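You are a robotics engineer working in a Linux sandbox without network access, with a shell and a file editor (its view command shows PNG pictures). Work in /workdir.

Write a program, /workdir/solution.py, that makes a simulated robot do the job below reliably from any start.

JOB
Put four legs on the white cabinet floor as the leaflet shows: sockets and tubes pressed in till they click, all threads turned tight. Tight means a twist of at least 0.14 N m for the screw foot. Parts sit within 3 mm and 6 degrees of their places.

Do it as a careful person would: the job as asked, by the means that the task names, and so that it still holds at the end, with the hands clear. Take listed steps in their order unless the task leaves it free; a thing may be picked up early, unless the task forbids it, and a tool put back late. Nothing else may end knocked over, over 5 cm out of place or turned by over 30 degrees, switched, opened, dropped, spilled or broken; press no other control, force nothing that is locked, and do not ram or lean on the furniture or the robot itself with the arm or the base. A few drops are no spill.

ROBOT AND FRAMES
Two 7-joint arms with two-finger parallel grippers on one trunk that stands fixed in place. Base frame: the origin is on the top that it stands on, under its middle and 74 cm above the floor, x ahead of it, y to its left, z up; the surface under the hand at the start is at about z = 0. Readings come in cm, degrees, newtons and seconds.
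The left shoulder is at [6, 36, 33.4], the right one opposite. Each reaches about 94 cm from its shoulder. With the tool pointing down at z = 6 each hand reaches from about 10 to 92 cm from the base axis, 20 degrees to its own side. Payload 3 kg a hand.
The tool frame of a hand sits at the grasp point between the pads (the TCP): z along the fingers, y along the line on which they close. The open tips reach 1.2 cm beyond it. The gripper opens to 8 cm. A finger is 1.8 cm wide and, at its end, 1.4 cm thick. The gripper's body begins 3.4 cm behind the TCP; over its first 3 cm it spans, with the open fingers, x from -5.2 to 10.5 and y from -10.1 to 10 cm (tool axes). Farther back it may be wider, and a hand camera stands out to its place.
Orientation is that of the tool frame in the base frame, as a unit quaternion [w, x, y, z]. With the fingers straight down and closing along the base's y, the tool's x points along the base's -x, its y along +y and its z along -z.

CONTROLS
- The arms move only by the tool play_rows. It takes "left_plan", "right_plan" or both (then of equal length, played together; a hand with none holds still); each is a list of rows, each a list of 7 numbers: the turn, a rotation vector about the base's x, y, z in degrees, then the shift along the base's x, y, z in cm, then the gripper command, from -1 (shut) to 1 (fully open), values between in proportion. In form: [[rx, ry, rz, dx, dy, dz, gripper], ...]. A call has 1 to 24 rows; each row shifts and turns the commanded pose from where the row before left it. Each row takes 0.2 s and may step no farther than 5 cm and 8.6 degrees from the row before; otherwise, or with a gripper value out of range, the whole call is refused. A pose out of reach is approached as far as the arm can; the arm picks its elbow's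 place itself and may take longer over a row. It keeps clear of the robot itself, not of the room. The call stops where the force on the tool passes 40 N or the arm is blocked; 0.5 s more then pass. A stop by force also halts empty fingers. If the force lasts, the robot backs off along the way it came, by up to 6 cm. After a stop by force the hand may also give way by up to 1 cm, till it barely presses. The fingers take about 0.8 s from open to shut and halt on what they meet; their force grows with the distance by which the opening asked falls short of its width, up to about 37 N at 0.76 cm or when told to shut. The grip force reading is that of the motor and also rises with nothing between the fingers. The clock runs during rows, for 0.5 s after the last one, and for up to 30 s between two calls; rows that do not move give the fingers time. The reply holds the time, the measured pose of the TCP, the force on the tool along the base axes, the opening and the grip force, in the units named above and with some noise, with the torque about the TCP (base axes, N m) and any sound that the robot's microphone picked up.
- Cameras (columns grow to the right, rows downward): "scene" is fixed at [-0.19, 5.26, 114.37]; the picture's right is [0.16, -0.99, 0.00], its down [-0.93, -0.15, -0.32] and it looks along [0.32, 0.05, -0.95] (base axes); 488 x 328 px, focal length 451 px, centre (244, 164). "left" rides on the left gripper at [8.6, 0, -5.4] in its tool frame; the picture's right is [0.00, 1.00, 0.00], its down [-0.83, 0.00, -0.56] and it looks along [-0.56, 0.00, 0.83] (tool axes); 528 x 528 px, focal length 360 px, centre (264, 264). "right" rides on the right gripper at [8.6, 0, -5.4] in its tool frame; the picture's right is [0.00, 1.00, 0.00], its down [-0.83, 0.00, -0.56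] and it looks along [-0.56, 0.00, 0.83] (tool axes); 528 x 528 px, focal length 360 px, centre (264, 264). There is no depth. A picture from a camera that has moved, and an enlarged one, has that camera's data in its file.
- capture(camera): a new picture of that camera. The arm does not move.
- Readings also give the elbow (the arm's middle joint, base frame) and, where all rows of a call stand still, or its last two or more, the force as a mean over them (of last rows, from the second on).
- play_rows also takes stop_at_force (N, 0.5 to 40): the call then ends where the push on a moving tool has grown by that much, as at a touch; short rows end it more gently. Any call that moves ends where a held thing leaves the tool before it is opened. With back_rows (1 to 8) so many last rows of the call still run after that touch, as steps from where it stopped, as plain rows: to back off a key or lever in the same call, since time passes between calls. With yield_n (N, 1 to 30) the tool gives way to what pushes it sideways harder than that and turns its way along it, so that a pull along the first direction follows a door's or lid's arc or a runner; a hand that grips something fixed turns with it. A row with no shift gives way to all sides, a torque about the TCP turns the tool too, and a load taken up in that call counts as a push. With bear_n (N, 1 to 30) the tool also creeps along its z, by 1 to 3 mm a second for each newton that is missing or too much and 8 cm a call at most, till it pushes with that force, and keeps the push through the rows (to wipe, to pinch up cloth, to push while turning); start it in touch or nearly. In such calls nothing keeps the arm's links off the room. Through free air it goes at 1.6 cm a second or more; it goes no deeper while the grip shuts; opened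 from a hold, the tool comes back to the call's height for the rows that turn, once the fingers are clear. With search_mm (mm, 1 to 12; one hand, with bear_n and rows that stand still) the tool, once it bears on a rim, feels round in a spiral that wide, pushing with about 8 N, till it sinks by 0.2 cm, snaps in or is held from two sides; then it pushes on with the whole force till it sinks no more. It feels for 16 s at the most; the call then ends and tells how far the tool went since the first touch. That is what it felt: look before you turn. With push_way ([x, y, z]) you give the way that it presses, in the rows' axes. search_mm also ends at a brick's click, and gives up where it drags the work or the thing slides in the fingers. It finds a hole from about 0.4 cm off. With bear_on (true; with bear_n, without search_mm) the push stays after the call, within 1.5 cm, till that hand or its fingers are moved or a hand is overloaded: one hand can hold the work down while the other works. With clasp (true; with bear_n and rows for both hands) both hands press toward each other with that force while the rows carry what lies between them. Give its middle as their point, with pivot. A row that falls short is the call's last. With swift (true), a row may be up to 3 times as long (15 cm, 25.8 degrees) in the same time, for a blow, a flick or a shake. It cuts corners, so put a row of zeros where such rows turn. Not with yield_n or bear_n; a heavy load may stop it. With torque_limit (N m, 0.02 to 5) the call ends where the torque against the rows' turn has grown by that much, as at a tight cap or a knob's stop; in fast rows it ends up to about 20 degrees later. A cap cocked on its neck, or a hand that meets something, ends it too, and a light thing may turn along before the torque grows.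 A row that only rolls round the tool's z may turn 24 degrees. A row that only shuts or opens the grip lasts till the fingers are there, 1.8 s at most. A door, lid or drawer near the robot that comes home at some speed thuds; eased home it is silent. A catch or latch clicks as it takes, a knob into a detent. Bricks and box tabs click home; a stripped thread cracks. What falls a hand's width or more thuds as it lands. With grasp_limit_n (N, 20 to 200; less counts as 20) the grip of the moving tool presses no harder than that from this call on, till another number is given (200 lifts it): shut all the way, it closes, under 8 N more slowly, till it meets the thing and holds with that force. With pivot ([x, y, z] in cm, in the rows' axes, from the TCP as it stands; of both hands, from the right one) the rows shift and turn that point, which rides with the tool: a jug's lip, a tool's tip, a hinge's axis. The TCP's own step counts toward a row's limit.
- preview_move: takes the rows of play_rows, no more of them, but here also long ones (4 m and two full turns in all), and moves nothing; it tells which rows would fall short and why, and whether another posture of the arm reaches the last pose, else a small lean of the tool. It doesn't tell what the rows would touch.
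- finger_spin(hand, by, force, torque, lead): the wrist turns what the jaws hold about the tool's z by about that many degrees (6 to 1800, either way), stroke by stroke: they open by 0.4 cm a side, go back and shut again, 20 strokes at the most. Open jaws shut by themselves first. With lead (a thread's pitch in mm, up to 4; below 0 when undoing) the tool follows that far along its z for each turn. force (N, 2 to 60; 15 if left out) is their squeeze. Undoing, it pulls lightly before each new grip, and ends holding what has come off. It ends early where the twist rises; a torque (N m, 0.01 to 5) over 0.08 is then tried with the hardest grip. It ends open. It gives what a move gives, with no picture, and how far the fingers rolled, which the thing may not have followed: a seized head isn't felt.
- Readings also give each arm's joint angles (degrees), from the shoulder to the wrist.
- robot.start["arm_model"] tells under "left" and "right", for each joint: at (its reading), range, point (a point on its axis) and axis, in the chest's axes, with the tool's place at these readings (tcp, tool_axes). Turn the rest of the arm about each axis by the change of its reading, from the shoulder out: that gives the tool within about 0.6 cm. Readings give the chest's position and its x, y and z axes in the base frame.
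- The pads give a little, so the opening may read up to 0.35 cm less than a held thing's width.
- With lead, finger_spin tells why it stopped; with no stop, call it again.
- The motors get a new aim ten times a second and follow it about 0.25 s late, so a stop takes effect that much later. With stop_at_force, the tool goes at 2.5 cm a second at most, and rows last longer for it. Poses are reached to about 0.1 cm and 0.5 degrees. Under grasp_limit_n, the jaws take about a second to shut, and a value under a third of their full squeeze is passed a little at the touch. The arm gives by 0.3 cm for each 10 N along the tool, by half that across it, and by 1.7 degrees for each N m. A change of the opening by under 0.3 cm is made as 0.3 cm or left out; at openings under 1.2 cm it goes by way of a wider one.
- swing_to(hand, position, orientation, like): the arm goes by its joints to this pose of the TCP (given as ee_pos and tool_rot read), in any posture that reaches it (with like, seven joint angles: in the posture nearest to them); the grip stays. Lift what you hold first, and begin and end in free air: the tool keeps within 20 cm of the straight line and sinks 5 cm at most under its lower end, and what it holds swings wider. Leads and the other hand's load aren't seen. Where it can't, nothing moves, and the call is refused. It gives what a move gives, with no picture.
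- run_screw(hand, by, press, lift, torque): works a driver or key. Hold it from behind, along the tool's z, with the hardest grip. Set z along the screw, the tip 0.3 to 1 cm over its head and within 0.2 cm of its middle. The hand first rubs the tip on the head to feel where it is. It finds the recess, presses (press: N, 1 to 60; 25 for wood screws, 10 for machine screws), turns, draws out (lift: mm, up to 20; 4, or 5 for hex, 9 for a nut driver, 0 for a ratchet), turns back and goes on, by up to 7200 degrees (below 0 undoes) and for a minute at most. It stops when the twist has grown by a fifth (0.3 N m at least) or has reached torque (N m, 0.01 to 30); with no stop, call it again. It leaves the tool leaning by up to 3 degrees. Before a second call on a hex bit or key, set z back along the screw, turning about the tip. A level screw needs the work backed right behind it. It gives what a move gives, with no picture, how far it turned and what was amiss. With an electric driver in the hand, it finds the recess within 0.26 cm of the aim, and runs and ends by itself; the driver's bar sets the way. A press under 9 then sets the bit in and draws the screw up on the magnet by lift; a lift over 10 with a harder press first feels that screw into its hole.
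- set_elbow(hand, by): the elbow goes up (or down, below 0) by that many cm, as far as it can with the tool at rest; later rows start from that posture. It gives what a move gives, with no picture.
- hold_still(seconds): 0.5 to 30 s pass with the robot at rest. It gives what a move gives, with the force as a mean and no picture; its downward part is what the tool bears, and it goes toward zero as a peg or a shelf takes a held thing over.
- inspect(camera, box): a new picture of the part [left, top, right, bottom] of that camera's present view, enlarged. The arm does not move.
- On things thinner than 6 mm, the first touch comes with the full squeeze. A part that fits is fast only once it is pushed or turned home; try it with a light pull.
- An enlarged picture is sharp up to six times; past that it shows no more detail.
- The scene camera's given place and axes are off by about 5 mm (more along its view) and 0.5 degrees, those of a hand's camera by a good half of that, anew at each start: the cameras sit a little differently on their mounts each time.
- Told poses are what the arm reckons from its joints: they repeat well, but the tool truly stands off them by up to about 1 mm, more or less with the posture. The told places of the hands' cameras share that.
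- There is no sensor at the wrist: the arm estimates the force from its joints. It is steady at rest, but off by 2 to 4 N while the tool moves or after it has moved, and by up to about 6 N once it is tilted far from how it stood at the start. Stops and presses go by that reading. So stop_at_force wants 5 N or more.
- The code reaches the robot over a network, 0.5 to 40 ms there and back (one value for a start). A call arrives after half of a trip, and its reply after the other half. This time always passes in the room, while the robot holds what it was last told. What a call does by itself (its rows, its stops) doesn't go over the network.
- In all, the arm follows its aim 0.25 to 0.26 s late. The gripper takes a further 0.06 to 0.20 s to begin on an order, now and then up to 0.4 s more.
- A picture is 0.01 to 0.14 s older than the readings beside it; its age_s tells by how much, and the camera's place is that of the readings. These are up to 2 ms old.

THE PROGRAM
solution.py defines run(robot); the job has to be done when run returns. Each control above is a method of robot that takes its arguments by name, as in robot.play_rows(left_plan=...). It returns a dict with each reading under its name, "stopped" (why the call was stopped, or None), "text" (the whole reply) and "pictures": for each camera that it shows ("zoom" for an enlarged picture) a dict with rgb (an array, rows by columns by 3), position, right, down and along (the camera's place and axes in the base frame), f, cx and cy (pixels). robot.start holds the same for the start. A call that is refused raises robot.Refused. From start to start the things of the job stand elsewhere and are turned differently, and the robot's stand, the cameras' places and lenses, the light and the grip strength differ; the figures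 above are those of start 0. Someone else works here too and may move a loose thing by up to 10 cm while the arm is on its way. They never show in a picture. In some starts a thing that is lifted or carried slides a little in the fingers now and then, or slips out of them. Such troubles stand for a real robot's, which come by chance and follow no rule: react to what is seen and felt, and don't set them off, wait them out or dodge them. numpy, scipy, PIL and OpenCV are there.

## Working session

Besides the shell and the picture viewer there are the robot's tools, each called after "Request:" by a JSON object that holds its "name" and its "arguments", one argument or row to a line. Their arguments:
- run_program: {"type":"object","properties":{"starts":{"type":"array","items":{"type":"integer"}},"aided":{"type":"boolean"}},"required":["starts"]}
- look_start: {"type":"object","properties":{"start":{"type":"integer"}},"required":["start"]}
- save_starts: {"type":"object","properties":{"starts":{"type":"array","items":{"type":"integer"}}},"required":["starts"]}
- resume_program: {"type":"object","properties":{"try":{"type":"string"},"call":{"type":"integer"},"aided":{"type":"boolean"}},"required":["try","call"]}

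Start 0 reads:
time: 0.0
left_ee_pos: [50.29, 44.53, 29.87]
left_tool_rot: [0.0, 0.0, 1.0, 0.0]
left_ft_force: [0.0, 0.0, 0.0]
left_wrist_torque: [0.0, 0.0, 0.0]
left_opening: 7.99
left_grasp_force: 0.0
left_joint angles: [-11.1, -14.3, 0.2, 139.6, 0.1, 54.7, -11.0]
left_elbow: [6.19, 35.99, 66.1]
right_ee_pos: [59.87, -1.11, 33.48]
right_tool_rot: [-0.001, 0.0, 1.0, 0.0]
right_ft_force: [0.0, 0.0, 0.0]
right_wrist_torque: [0.0, 0.0, 0.0]
right_opening: 7.99
right_grasp_force: 0.0
right_joint angles: [28.4, 16.4, 5.1, 96.4, -1.6, 67.4, 34.0]
right_elbow: [20.42, -27.4, 61.41]
chest position: [0.02, -0.01, 33.4]
chest axes: [[1.0, -0.0004, 0.0], [0.0004, 1.0, 0.0], [0.0, 0.0, 1.0]]
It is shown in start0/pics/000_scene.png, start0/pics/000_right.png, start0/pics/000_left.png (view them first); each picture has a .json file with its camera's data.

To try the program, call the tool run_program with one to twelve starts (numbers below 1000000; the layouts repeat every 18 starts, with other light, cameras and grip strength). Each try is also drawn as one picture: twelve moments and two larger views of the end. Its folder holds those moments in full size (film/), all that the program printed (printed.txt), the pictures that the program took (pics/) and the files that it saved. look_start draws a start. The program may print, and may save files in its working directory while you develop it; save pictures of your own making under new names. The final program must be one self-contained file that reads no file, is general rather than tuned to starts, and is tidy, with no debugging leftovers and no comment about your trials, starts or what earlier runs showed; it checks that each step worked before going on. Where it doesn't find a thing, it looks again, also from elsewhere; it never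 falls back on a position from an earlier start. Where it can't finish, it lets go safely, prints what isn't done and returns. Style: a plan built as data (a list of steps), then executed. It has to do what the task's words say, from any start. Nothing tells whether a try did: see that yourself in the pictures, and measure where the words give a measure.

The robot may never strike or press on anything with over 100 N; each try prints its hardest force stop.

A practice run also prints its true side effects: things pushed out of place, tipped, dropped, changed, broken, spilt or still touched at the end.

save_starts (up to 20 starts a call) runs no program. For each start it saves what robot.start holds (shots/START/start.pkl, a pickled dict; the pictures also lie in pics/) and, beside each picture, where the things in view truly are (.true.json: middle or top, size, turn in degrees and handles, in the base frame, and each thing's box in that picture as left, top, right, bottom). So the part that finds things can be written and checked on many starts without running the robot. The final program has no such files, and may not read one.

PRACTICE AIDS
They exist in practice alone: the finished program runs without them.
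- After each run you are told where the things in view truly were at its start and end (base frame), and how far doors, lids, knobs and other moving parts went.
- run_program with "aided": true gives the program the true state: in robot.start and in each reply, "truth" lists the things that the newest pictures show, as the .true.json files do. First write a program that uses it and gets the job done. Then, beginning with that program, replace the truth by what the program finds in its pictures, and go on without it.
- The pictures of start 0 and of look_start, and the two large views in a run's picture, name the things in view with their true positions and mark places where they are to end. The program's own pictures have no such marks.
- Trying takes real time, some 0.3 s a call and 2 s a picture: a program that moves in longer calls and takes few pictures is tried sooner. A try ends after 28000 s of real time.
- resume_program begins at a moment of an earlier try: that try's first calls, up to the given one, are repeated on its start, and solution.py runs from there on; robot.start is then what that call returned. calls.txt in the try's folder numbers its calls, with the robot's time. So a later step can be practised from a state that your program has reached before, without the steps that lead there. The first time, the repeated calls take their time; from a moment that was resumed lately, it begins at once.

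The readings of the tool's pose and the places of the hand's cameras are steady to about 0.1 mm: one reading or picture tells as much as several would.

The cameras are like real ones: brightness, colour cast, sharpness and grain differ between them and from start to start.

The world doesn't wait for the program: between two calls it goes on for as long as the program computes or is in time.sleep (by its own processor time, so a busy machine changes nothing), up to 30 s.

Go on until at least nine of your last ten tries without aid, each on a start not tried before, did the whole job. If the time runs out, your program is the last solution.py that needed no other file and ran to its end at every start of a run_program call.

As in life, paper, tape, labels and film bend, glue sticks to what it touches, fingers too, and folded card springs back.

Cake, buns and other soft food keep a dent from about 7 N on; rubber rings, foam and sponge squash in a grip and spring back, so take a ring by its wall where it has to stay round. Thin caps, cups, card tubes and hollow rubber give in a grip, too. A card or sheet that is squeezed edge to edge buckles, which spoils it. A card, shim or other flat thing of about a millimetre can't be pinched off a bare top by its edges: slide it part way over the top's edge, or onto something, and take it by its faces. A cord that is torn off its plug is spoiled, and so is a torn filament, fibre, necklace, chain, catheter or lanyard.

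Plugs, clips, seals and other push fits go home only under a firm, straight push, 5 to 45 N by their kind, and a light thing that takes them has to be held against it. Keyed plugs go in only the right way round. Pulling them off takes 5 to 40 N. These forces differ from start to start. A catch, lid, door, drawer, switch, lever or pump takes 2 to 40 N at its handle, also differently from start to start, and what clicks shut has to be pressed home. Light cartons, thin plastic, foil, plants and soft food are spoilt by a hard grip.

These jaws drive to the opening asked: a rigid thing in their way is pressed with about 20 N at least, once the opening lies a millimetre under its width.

```bash
cd /workdir; ls -laR . | head -50; for f in start0/pics/*.json; do echo $f; cat $f; echo; done
```

```text
.:
total 16
drwxr-xr-x  4 agent agent 4096 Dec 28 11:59 .
drwxr-xr-x 22 root  root  4096 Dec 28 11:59 ..
drwxr-xr-x  2 agent agent 4096 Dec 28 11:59 pics
drwxr-xr-x  3 agent agent 4096 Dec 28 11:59 start0

./pics:
total 8
drwxr-xr-x 2 agent agent 4096 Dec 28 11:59 .
drwxr-xr-x 4 agent agent 4096 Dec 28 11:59 ..

./start0:
total 12
drwxr-xr-x 3 agent agent 4096 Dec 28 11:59 .
drwxr-xr-x 4 agent agent 4096 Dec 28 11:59 ..
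drwxr-xr-x 2 agent agent 4096 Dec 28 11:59 pics

./start0/pics:
total 952
drwxr-xr-x 2 agent agent   4096 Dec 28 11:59 .
drwxr-xr-x 3 agent agent   4096 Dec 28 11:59 ..
-rw-r--r-- 1 agent agent    189 Jan  1  1970 000_left.json
-rw-r--r-- 1 agent agent 395376 Jan  1  1970 000_left.png
-rw-r--r-- 1 agent agent    192 Jan  1  1970 000_right.json
-rw-r--r-- 1 agent agent 314318 Jan  1  1970 000_right.png
-rw-r--r-- 1 agent agent    194 Jan  1  1970 000_scene.json
-rw-r--r-- 1 agent agent 241395 Jan  1  1970 000_scene.png
start0/pics/000_left.json
{"position": [41.63, 44.53, 35.32], "right": [-0.0, 1.0, 0.0016], "down": [0.8265, -0.001, 0.5629], "along": [0.5629, 0.0014, -0.8265], "f": 360.3, "cx": 264.0, "cy": 264.0, "age_s": 0.048}
start0/pics/000_right.json
{"position": [51.28, -1.05, 38.96], "right": [0.0002, 1.0, 0.0007], "down": [0.8274, -0.0005, 0.5616], "along": [0.5616, 0.0005, -0.8274], "f": 360.3, "cx": 264.0, "cy": 264.0, "age_s": 0.033}
start0/pics/000_scene.json
{"position": [-0.19, 5.26, 114.37], "right": [0.1629, -0.9866, 0.0], "down": [-0.9338, -0.1542, -0.323], "along": [0.3187, 0.0526, -0.9464], "f": 450.6, "cx": 244.0, "cy": 164.0, "age_s": 0.079}
```

View /workdir/start0/pics/000_scene.png

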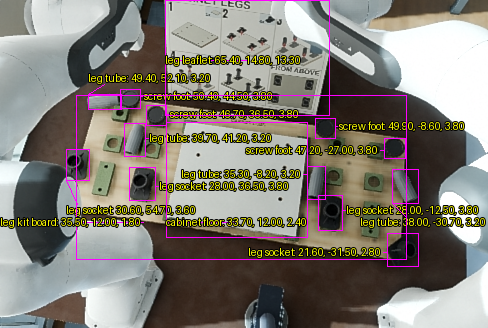

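View /workdir/start0/pics/000_right.png

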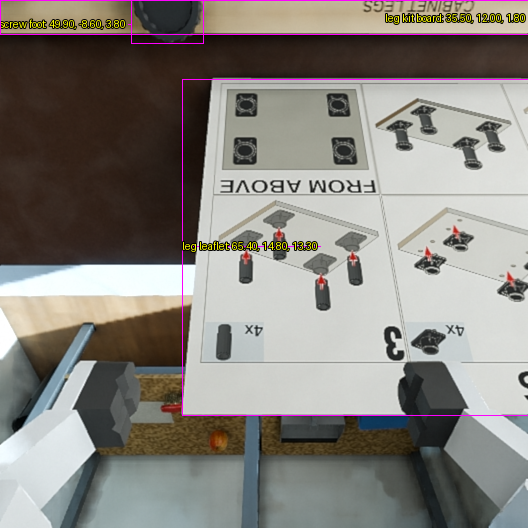

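View /workdir/start0/pics/000_left.png

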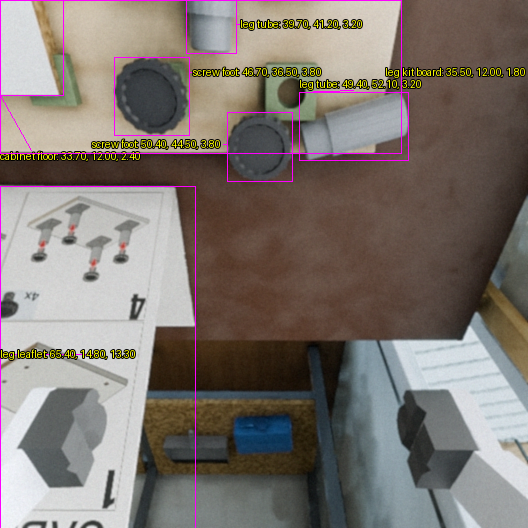

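Request:
{"name": "save_starts", "arguments": {
  "starts": [0,1,2,3,4,5,6,7,8,9,10,11,12,13,14,15,16,17]
}}

```text
shots/0: start.pkl, pics/000_scene.true.json, pics/000_right.true.json, pics/000_left.true.json
shots/1: start.pkl, pics/000_scene.true.json, pics/000_right.true.json, pics/000_left.true.json
shots/2: start.pkl, pics/000_scene.true.json, pics/000_right.true.json, pics/000_left.true.json
shots/3: start.pkl, pics/000_scene.true.json, pics/000_right.true.json, pics/000_left.true.json
shots/4: start.pkl, pics/000_scene.true.json, pics/000_right.true.json, pics/000_left.true.json
shots/5: start.pkl, pics/000_scene.true.json, pics/000_right.true.json, pics/000_left.true.json
shots/6: start.pkl, pics/000_scene.true.json, pics/000_right.true.json, pics/000_left.true.json
shots/7: start.pkl, pics/000_scene.true.json, pics/000_right.true.json, pics/000_left.true.json
shots/8: start.pkl, pics/000_scene.true.json, pics/000_right.true.json, pics/000_left.true.json
shots/9: start.pkl, pics/000_scene.true.json, pics/000_right.true.json, pics/000_left.true.json
shots/10: start.pkl, pics/000_scene.true.json, pics/000_right.true.json, pics/000_left.true.json
shots/11: start.pkl, pics/000_scene.true.json, pics/000_right.true.json, pics/000_left.true.json
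shots/12: start.pkl, pics/000_scene.true.json, pics/000_right.true.json, pics/000_left.true.json
shots/13: start.pkl, pics/000_scene.true.json, pics/000_right.true.json, pics/000_left.true.json
shots/14: start.pkl, pics/000_scene.true.json, pics/000_right.true.json, pics/000_left.true.json
shots/15: start.pkl, pics/000_scene.true.json, pics/000_right.true.json, pics/000_left.true.json
shots/16: start.pkl, pics/000_scene.true.json, pics/000_right.true.json, pics/000_left.true.json
shots/17: start.pkl, pics/000_scene.true.json, pics/000_right.true.json, pics/000_left.true.json
```

```bash
cd /workdir; nproc; free -g; python3 -c "import numpy,scipy,cv2,PIL,sys;print(sys.version,numpy.__version__,scipy.__version__,cv2.__version__,PIL.__version__)"; pip list 2>/dev/null | head -50
```

```text
2
               total        used        free      shared  buff/cache   available
Mem:               3           0           3           0           0           3
Swap:              0           0           0
3.13.15 (main, Aug  5 2026, 12:25:43) [GCC 15.3.0] 2.3.5 1.16.1 4.12.0 12.3.0
```

```bash
cd /workdir; ls -R shots/0; cat shots/0/pics/000_scene.true.json; echo; python3 -c "
import pickle
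s=pickle.load(open('shots/0/start.pkl','rb'))
for k,v in s.items():
    if k=='pictures':
        for c,p in v.items(): print(c,{a:(b if a!='rgb' else b.shape) for a,b in p.items()})
    else: print(k,':',v)
"
```

```text
shots/0:
pics
start.pkl

shots/0/pics:
000_left.json
000_left.png
000_left.true.json
000_right.json
000_right.png
000_right.true.json
000_scene.json
000_scene.png
000_scene.true.json
{"time_s": 0.0, "things": [{"name": "leg socket", "centre": [28.0, 36.5, 3.8], "size": [5.2, 8.2, 4.2], "yaw": -90.0, "tilt": 0, "foot_top_z": [1.8, 5.9], "box": [129, 167, 155, 200]}, {"name": "leg socket", "centre": [30.6, 54.7, 3.6], "size": [5.2, 8.2, 4.2], "yaw": -80.0, "tilt": 0, "foot_top_z": [1.5, 5.7], "box": [66, 149, 89, 180]}, {"name": "leg socket", "centre": [28.0, -12.5, 3.8], "size": [5.2, 8.2, 4.2], "yaw": -90.0, "tilt": 0, "foot_top_z": [1.8, 5.9], "box": [318, 195, 342, 230]}, {"name": "leg socket", "centre": [21.6, -31.5, 2.8], "size": [5.2, 8.2, 4.2], "yaw": -142.0, "tilt": 24, "foot_top_z": [-1.0, 6.5], "box": [387, 233, 418, 266]}, {"name": "leg tube", "centre": [39.7, 41.2, 3.2], "size": [3.4, 3.4, 8.2], "yaw": -91.0, "tilt": 90, "foot_top_z": [1.5, 4.9], "box": [124, 123, 145, 156]}, {"name": "leg tube", "centre": [49.4, 52.1, 3.2], "size": [3.4, 3.4, 8.2], "yaw": -163.0, "tilt": 90, "foot_top_z": [1.5, 4.9], "box": [88, 94, 121, 109]}, {"name": "leg tube", "centre": [35.3, -8.2, 3.2], "size": [3.4, 3.4, 8.2], "yaw": 72.0, "tilt": 90, "foot_top_z": [1.5, 4.9], "box": [307, 166, 325, 199]}, {"name": "leg tube", "centre": [38.0, -30.7, 3.2], "size": [3.4, 3.4, 8.2], "yaw": 117.0, "tilt": 90, "foot_top_z": [1.5, 4.9], "box": [392, 169, 418, 203]}, {"name": "screw foot", "centre": [46.7, 36.5, 3.8], "size": [5.2, 5.2, 4.6], "yaw": -90.0, "tilt": 0, "foot_top_z":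 [1.5, 6.1], "box": [146, 105, 166, 125]}, {"name": "screw foot", "centre": [50.4, 44.5, 3.8], "size": [5.2, 5.2, 4.6], "yaw": -137.0, "tilt": 0, "foot_top_z": [1.5, 6.1], "box": [120, 89, 140, 108]}, {"name": "screw foot", "centre": [49.9, -8.6, 3.8], "size": [5.2, 5.2, 4.6], "yaw": 95.0, "tilt": 0, "foot_top_z": [1.5, 6.1], "box": [315, 118, 335, 138]}, {"name": "screw foot", "centre": [47.2, -27.0, 3.8], "size": [5.2, 5.2, 4.6], "yaw": 122.0, "tilt": 0, "foot_top_z": [1.5, 6.1], "box": [384, 138, 405, 158]}, {"name": "leg leaflet", "centre": [65.4, 14.8, 13.3], "size": [42.0, 19.3, 26.5], "yaw": -90.0, "tilt": 0, "foot_top_z": [0.0, 26.5], "box": [165, 0, 329, 115]}, {"name": "cabinet floor", "centre": [33.7, 12.0, 2.4], "size": [33.0, 26.4, 1.8], "yaw": -90.0, "tilt": 0, "foot_top_z": [1.5, 3.3], "box": [166, 122, 307, 237]}, {"name": "leg kit board", "centre": [35.5, 12.0, 1.8], "size": [86.0, 33.0, 3.5], "yaw": -90.0, "tilt": 0, "foot_top_z": [0.0, 3.5], "box": [76, 95, 406, 259]}]}
stopped : None
text : time: 0.0
left_ee_pos: [50.29, 44.53, 29.87]
left_tool_rot: [0.0, 0.0, 1.0, 0.0]
left_ft_force: [0.0, 0.0, 0.0]
left_wrist_torque: [0.0, 0.0, 0.0]
left_opening: 7.99
left_grasp_force: 0.0
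left_joint angles: [-11.1, -14.3, 0.2, 139.6, 0.1, 54.7, -11.0]
left_elbow: [6.19, 35.99, 66.1]
right_ee_pos: [59.87, -1.11, 33.48]
right_tool_rot: [-0.001, 0.0, 1.0, 0.0]
right_ft_force: [0.0, 0.0, 0.0]
right_wrist_torque: [0.0, 0.0, 0.0]
right_opening: 7.99
right_grasp_force: 0.0
right_joint angles: [28.4, 16.4, 5.1, 96.4, -1.6, 67.4, 34.0]
right_elbow: [20.42, -27.4, 61.41]
chest position: [0.02, -0.01, 33.4]
chest axes: [[1.0, -0.0004, 0.0], [0.0004, 1.0, 0.0], [0.0, 0.0, 1.0]]
time : 0.0
left_ee_pos : [50.29, 44.53, 29.87]
left_tool_rot : [0.0, 0.0, 1.0, 0.0]
left_ft_force : [0.0, 0.0, 0.0]
left_wrist_torque : [0.0, 0.0, 0.0]
left_opening : 7.99
left_grasp_force : 0.0
left_joint angles : [-11.1, -14.3, 0.2, 139.6, 0.1, 54.7, -11.0]
left_elbow : [6.19, 35.99, 66.1]
right_ee_pos : [59.87, -1.11, 33.48]
right_tool_rot : [-0.001, 0.0, 1.0, 0.0]
right_ft_force : [0.0, 0.0, 0.0]
right_wrist_torque : [0.0, 0.0, 0.0]
right_opening : 7.99
right_grasp_force : 0.0
right_joint angles : [28.4, 16.4, 5.1, 96.4, -1.6, 67.4, 34.0]
right_elbow : [20.42, -27.4, 61.41]
chest position : [0.02, -0.01, 33.4]
chest axes : [[1.0, -0.0004, 0.0], [0.0004, 1.0, 0.0], [0.0, 0.0, 1.0]]
scene {'position': array([ -0.19,   5.26, 114.37]), 'right': array([ 0.1629, -0.9866,  0.    ]), 'down': array([-0.9338, -0.1542, -0.323 ]), 'along': array([ 0.3187,  0.0526, -0.9464]), 'f': 450.6, 'cx': 244.0, 'cy': 164.0, 'age_s': 0.079, 'rgb': (328, 488, 3)}
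right {'position': array([51.28, -1.05, 38.96]), 'right': array([2.e-04, 1.e+00, 7.e-04]), 'down': array([ 8.274e-01, -5.000e-04,  5.616e-01]), 'along': array([ 5.616e-01,  5.000e-04, -8.274e-01]), 'f': 360.3, 'cx': 264.0, 'cy': 264.0, 'age_s': 0.033, 'rgb': (528, 528, 3)}
left {'position': array([41.63, 44.53, 35.32]), 'right': array([-0.    ,  1.    ,  0.0016]), 'down': array([ 0.8265, -0.001 ,  0.5629]), 'along': array([ 0.5629,  0.0014, -0.8265]), 'f': 360.3, 'cx': 264.0, 'cy': 264.0, 'age_s': 0.048, 'rgb': (528, 528, 3)}
arm_model : {'left': {'at': [-11.15, -14.3, 0.2, 139.63, 0.07, 54.66, -11.01], 'range': [[-164.0, 164.0], [-99.0, 99.0], [-164.0, 164.0], [6.0, 174.0], [-164.0, 164.0], [-33.0, 179.0], [-209.0, 119.0]], 'point': [[6.0, 36.0, 0.0], [6.0, 36.0, 0.0], [-1.66, 34.49, 30.62], [6.19, 36.01, 32.66], [41.63, 42.88, 17.19], [41.63, 42.88, 17.19], [50.27, 44.56, 6.49]], 'axis': [[0.0, 0.0, -1.0], [-0.1934, 0.9811, 0.0], [0.2423, 0.0478, -0.969], [-0.1901, 0.9818, 0.0008], [-0.8009, -0.1556, 0.5783], [-0.1908, 0.9816, -0.0001], [-0.0003, 0.0001, 1.0]], 'slides': [False, False, False, False, False, False, False], 'tcp': [50.27, 44.56, -3.51], 'tool_axes': [[-1.0, 0.0002, -0.0003], [0.0002, 1.0, -0.0001], [0.0003, -0.0001, -1.0]]}, 'right': {'at': [28.44, 16.41, 5.09, 96.36, -1.56, 67.39, 33.95], 'range': [[-164.0, 164.0], [-99.0, 99.0], [-164.0, 164.0], [6.0, 174.0], [-164.0, 164.0], [-33.0, 179.0], [-209.0, 119.0]], 'point': [[6.0, -36.0, 0.0], [6.0, -36.0, 0.0], [13.85, -31.75, 30.32], [20.43, -27.35, 28.0], [52.59, -5.99, 20.79], [52.59, -5.99, 20.79], [59.88, -1.09, 10.08]], 'axis': [[0.0, 0.0, 1.0], [-0.4762, 0.8793, 0.0], [0.2483, 0.1345, 0.9593], [-0.5492, 0.8353, 0.0251], [0.7655, 0.5149, -0.3858], [-0.5581, 0.8298, 0.0], [-0.0012, -0.0008, -1.0]], 'slides':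 [False, False, False, False, False, False, False], 'tcp': [59.87, -1.09, 0.08], 'tool_axes': [[-1.0, 0.0005, 0.0012], [0.0005, 1.0, -0.0008], [-0.0012, -0.0008, -1.0]]}}
```

Request:
{"name": "look_start", "arguments": {
  "start": 1
}}

```text
time: 0.0
left_ee_pos: [49.21, 45.71, 26.83]
left_tool_rot: [0.0, 0.0, 1.0, 0.0]
left_ft_force: [0.0, 0.0, 0.0]
left_wrist_torque: [0.0, 0.0, 0.0]
left_opening: 8.01
left_grasp_force: 0.0
left_joint angles: [-12.2, -13.1, -0.5, 143.4, -0.1, 49.7, -12.6]
left_elbow: [6.79, 36.3, 66.13]
right_ee_pos: [64.94, -4.18, 26.74]
right_tool_rot: [0.0, 0.0, 1.0, 0.0]
right_ft_force: [0.0, 0.0, 0.0]
right_wrist_torque: [0.0, 0.0, 0.0]
right_opening: 8.01
right_grasp_force: 0.0
right_joint angles: [24.6, 24.5, 4.4, 94.4, -2.1, 61.2, 29.6]
right_elbow: [24.4, -26.9, 58.69]
chest position: [-0.0, -0.01, 33.41]
chest axes: [[1.0, -0.0004, 0.0], [0.0004, 1.0, 0.0], [0.0, 0.0, 1.0]]
pictures: runs/002_start1/pics/000_scene.png, runs/002_start1/pics/000_right.png, runs/002_start1/pics/000_left.png
```

```bash
cd /workdir; python3 -c "
from PIL import Image
import numpy as np
ims=[Image.open(f'shots/{i}/pics/000_scene.png') for i in range(18)]
for k in range(3):
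    W=Image.new('RGB',(488*3,328*2))
    for j in range(6):
        W.paste(ims[k*6+j],((j%3)*488,(j//3)*328))
    W.save(f'pics/m{k}.png')
Image.open('shots/0/pics/000_scene.png').resize((488*3,328*3),Image.LANCZOS).save('pics/s0.png')
"
```

```text
(no output)
```

View /workdir/pics/s0.png

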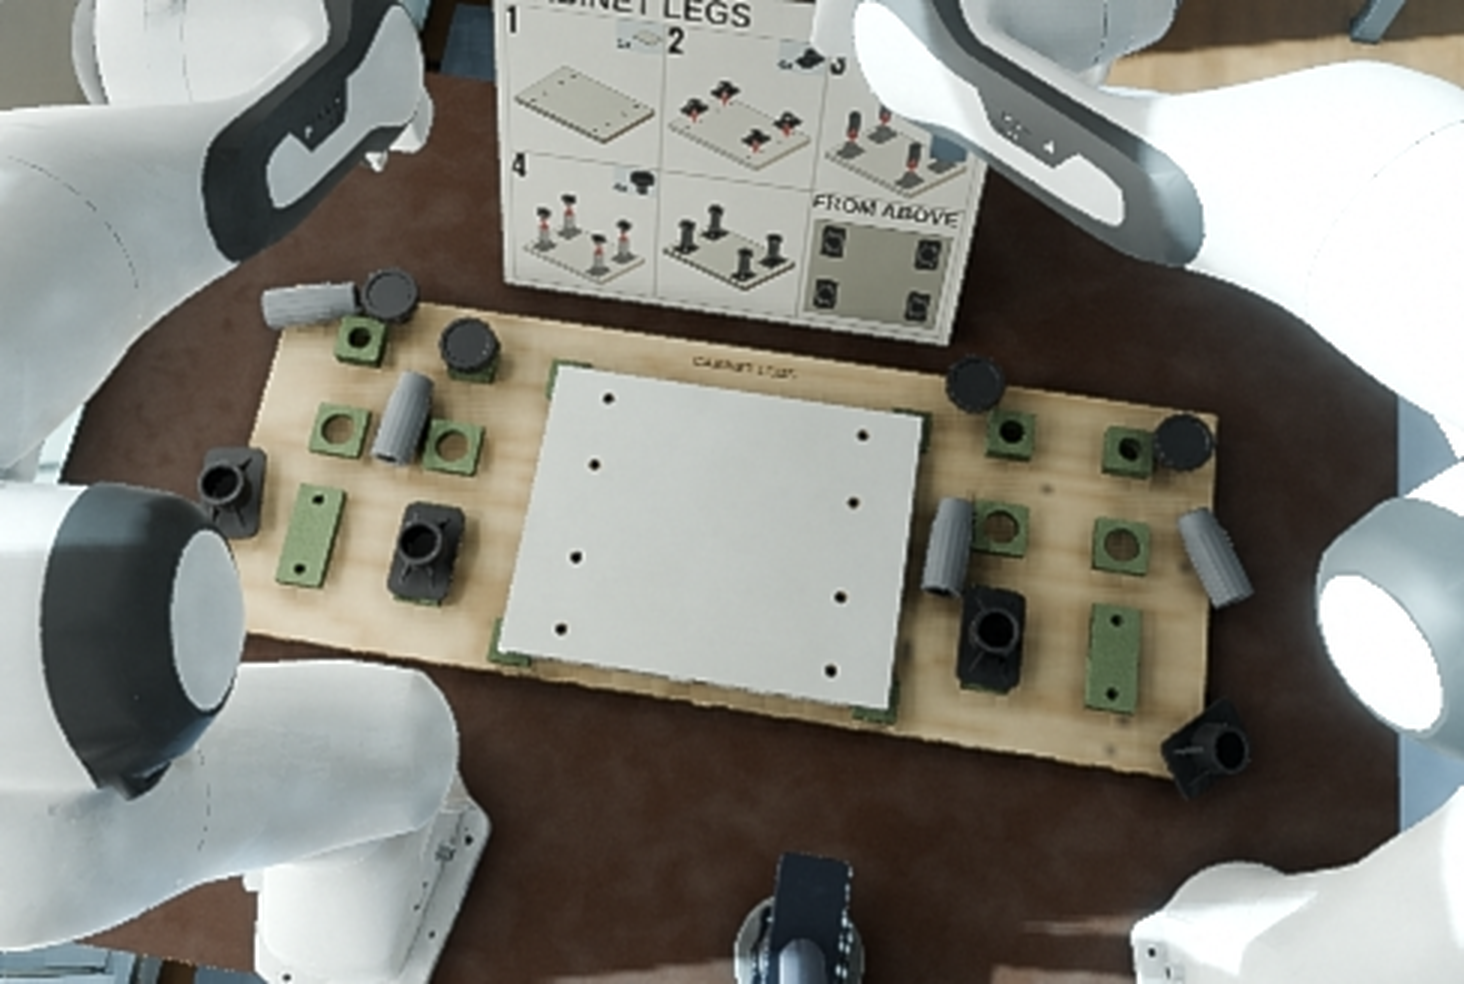

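View /workdir/pics/m0.png

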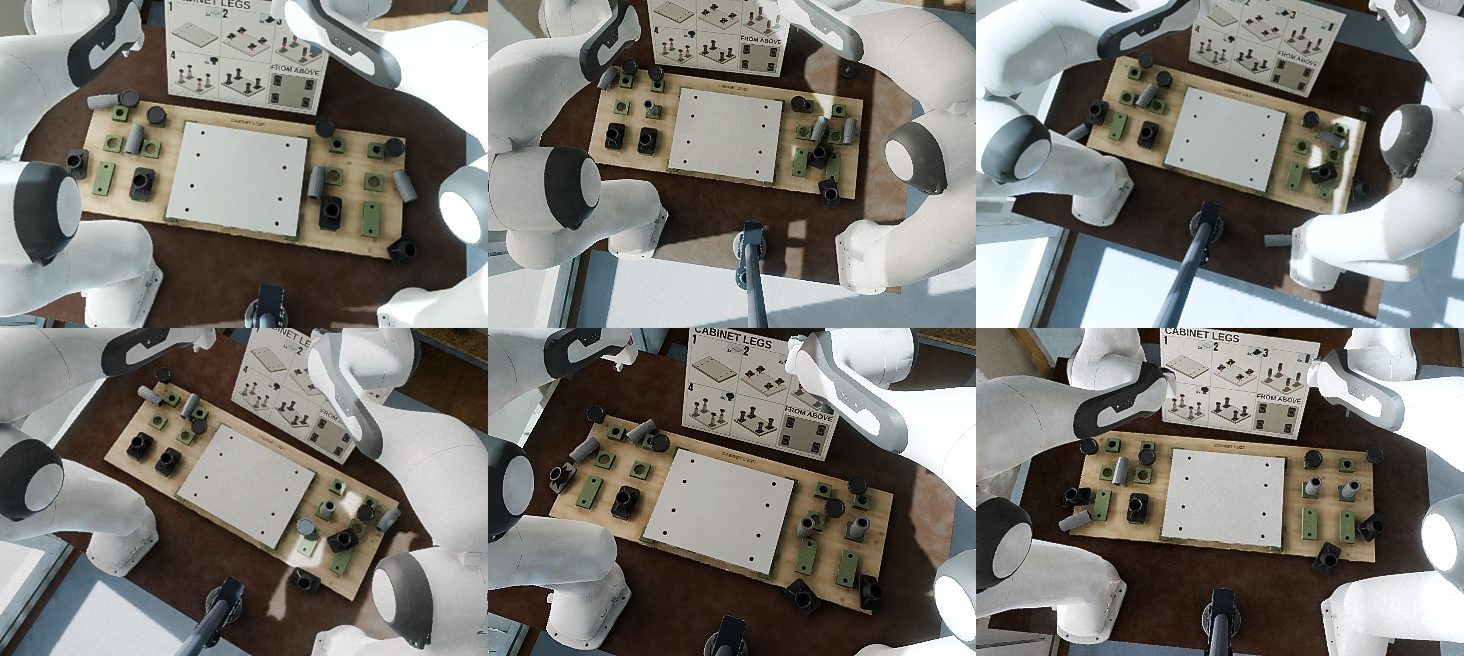

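View /workdir/pics/m1.png

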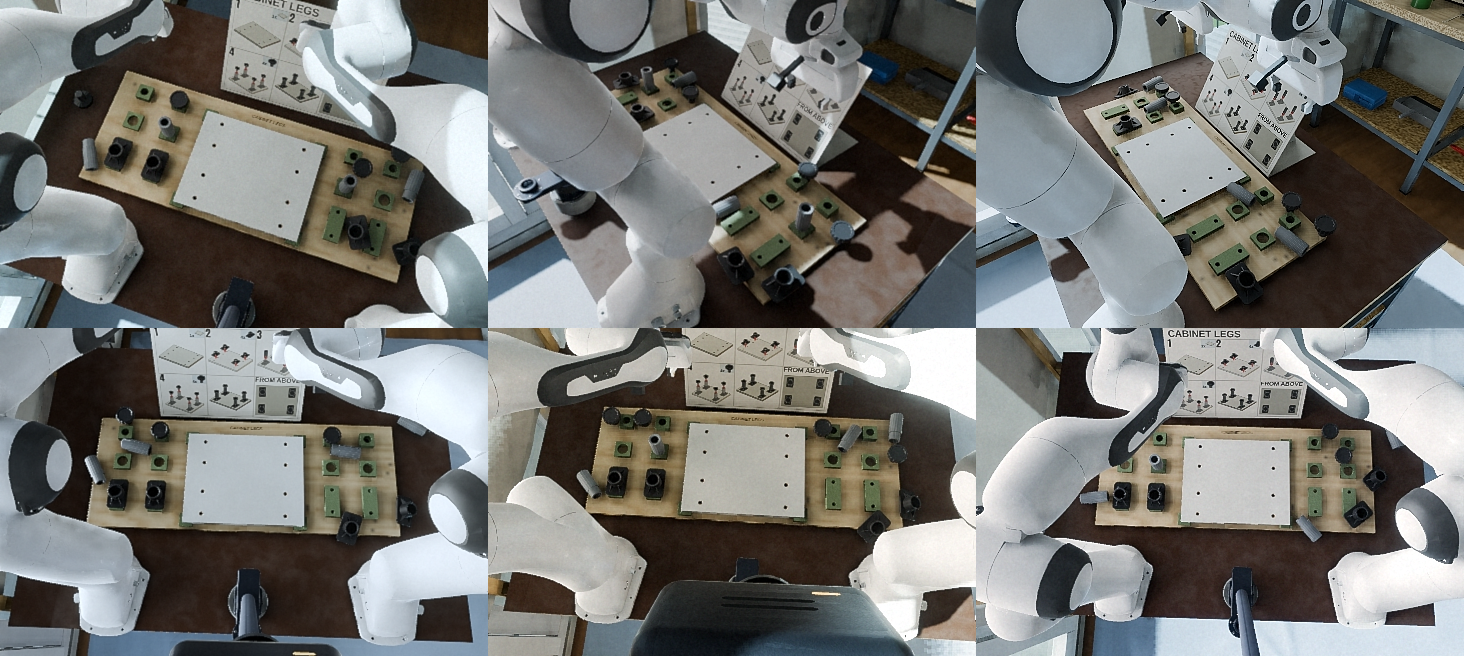

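View /workdir/pics/m2.png

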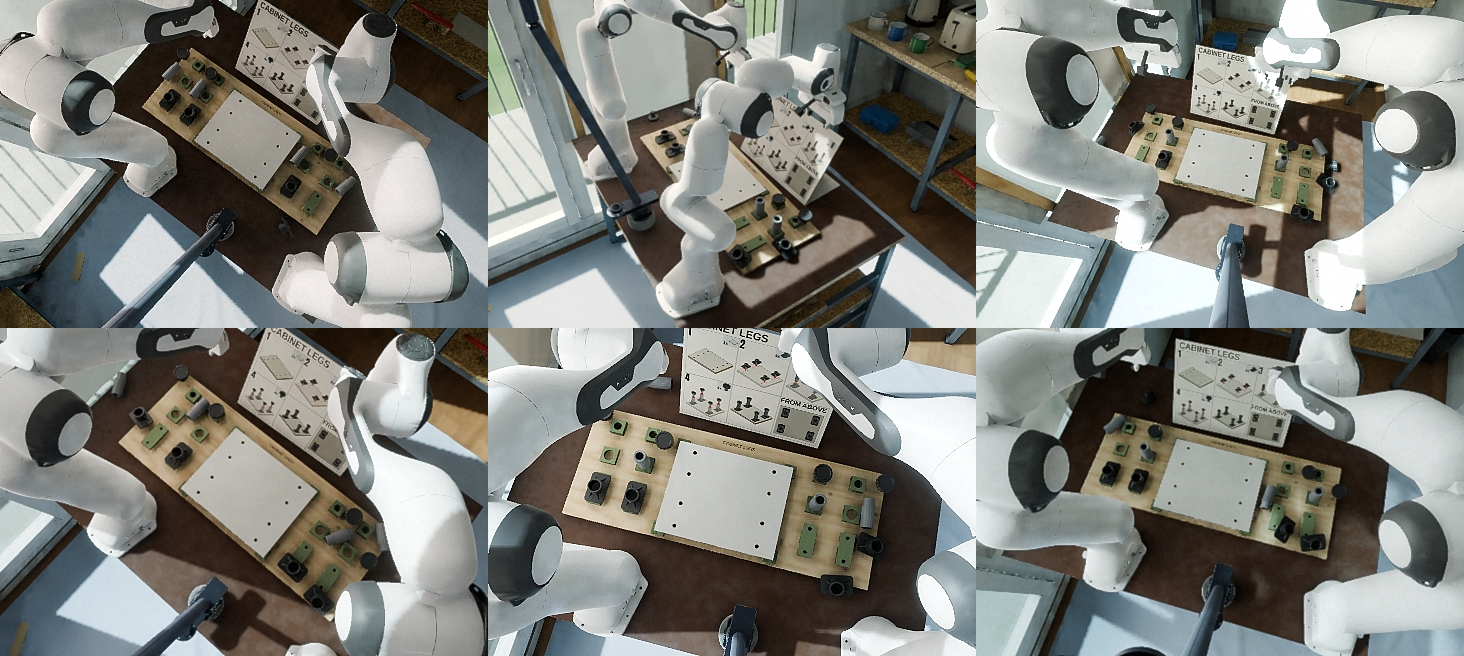

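```bash
cd /workdir; cat > tab.py <<'E'
import json,pickle,sys
for i in range(18):
    seen={}
    for c in ('scene','left','right'):
        for t in json.load(open(f'shots/{i}/pics/000_{c}.true.json'))['things']:
            seen[(t['name'],tuple(t['centre']))]=t
    s=pickle.load(open(f'shots/{i}/start.pkl','rb'))
    print('== start',i,'L',s['left_ee_pos'],'R',s['right_ee_pos'],'cam',s['scene']['position'],s['scene']['f'],s['left']['f'],s['right']['f'],s['scene']['rgb'].shape, s['chest position'])
    for k,t in sorted(seen.items()):
        print('  ',t['name'],t['centre'],t['size'],'yaw',t['yaw'],'tilt',t['tilt'],t['foot_top_z'],{a:b for a,b in t.items() if a not in('name','centre','size','yaw','tilt','foot_top_z','box')} or '')
E
python3 tab.py
```

```text
Traceback (most recent call last):
  File "/workdir/tab.py", line 8, in <module>
    print('== start',i,'L',s['left_ee_pos'],'R',s['right_ee_pos'],'cam',s['scene']['position'],s['scene']['f'],s['left']['f'],s['right']['f'],s['scene']['rgb'].shape, s['chest position'])
                                                                        ~^^^^^^^^^
KeyError: 'scene'
```

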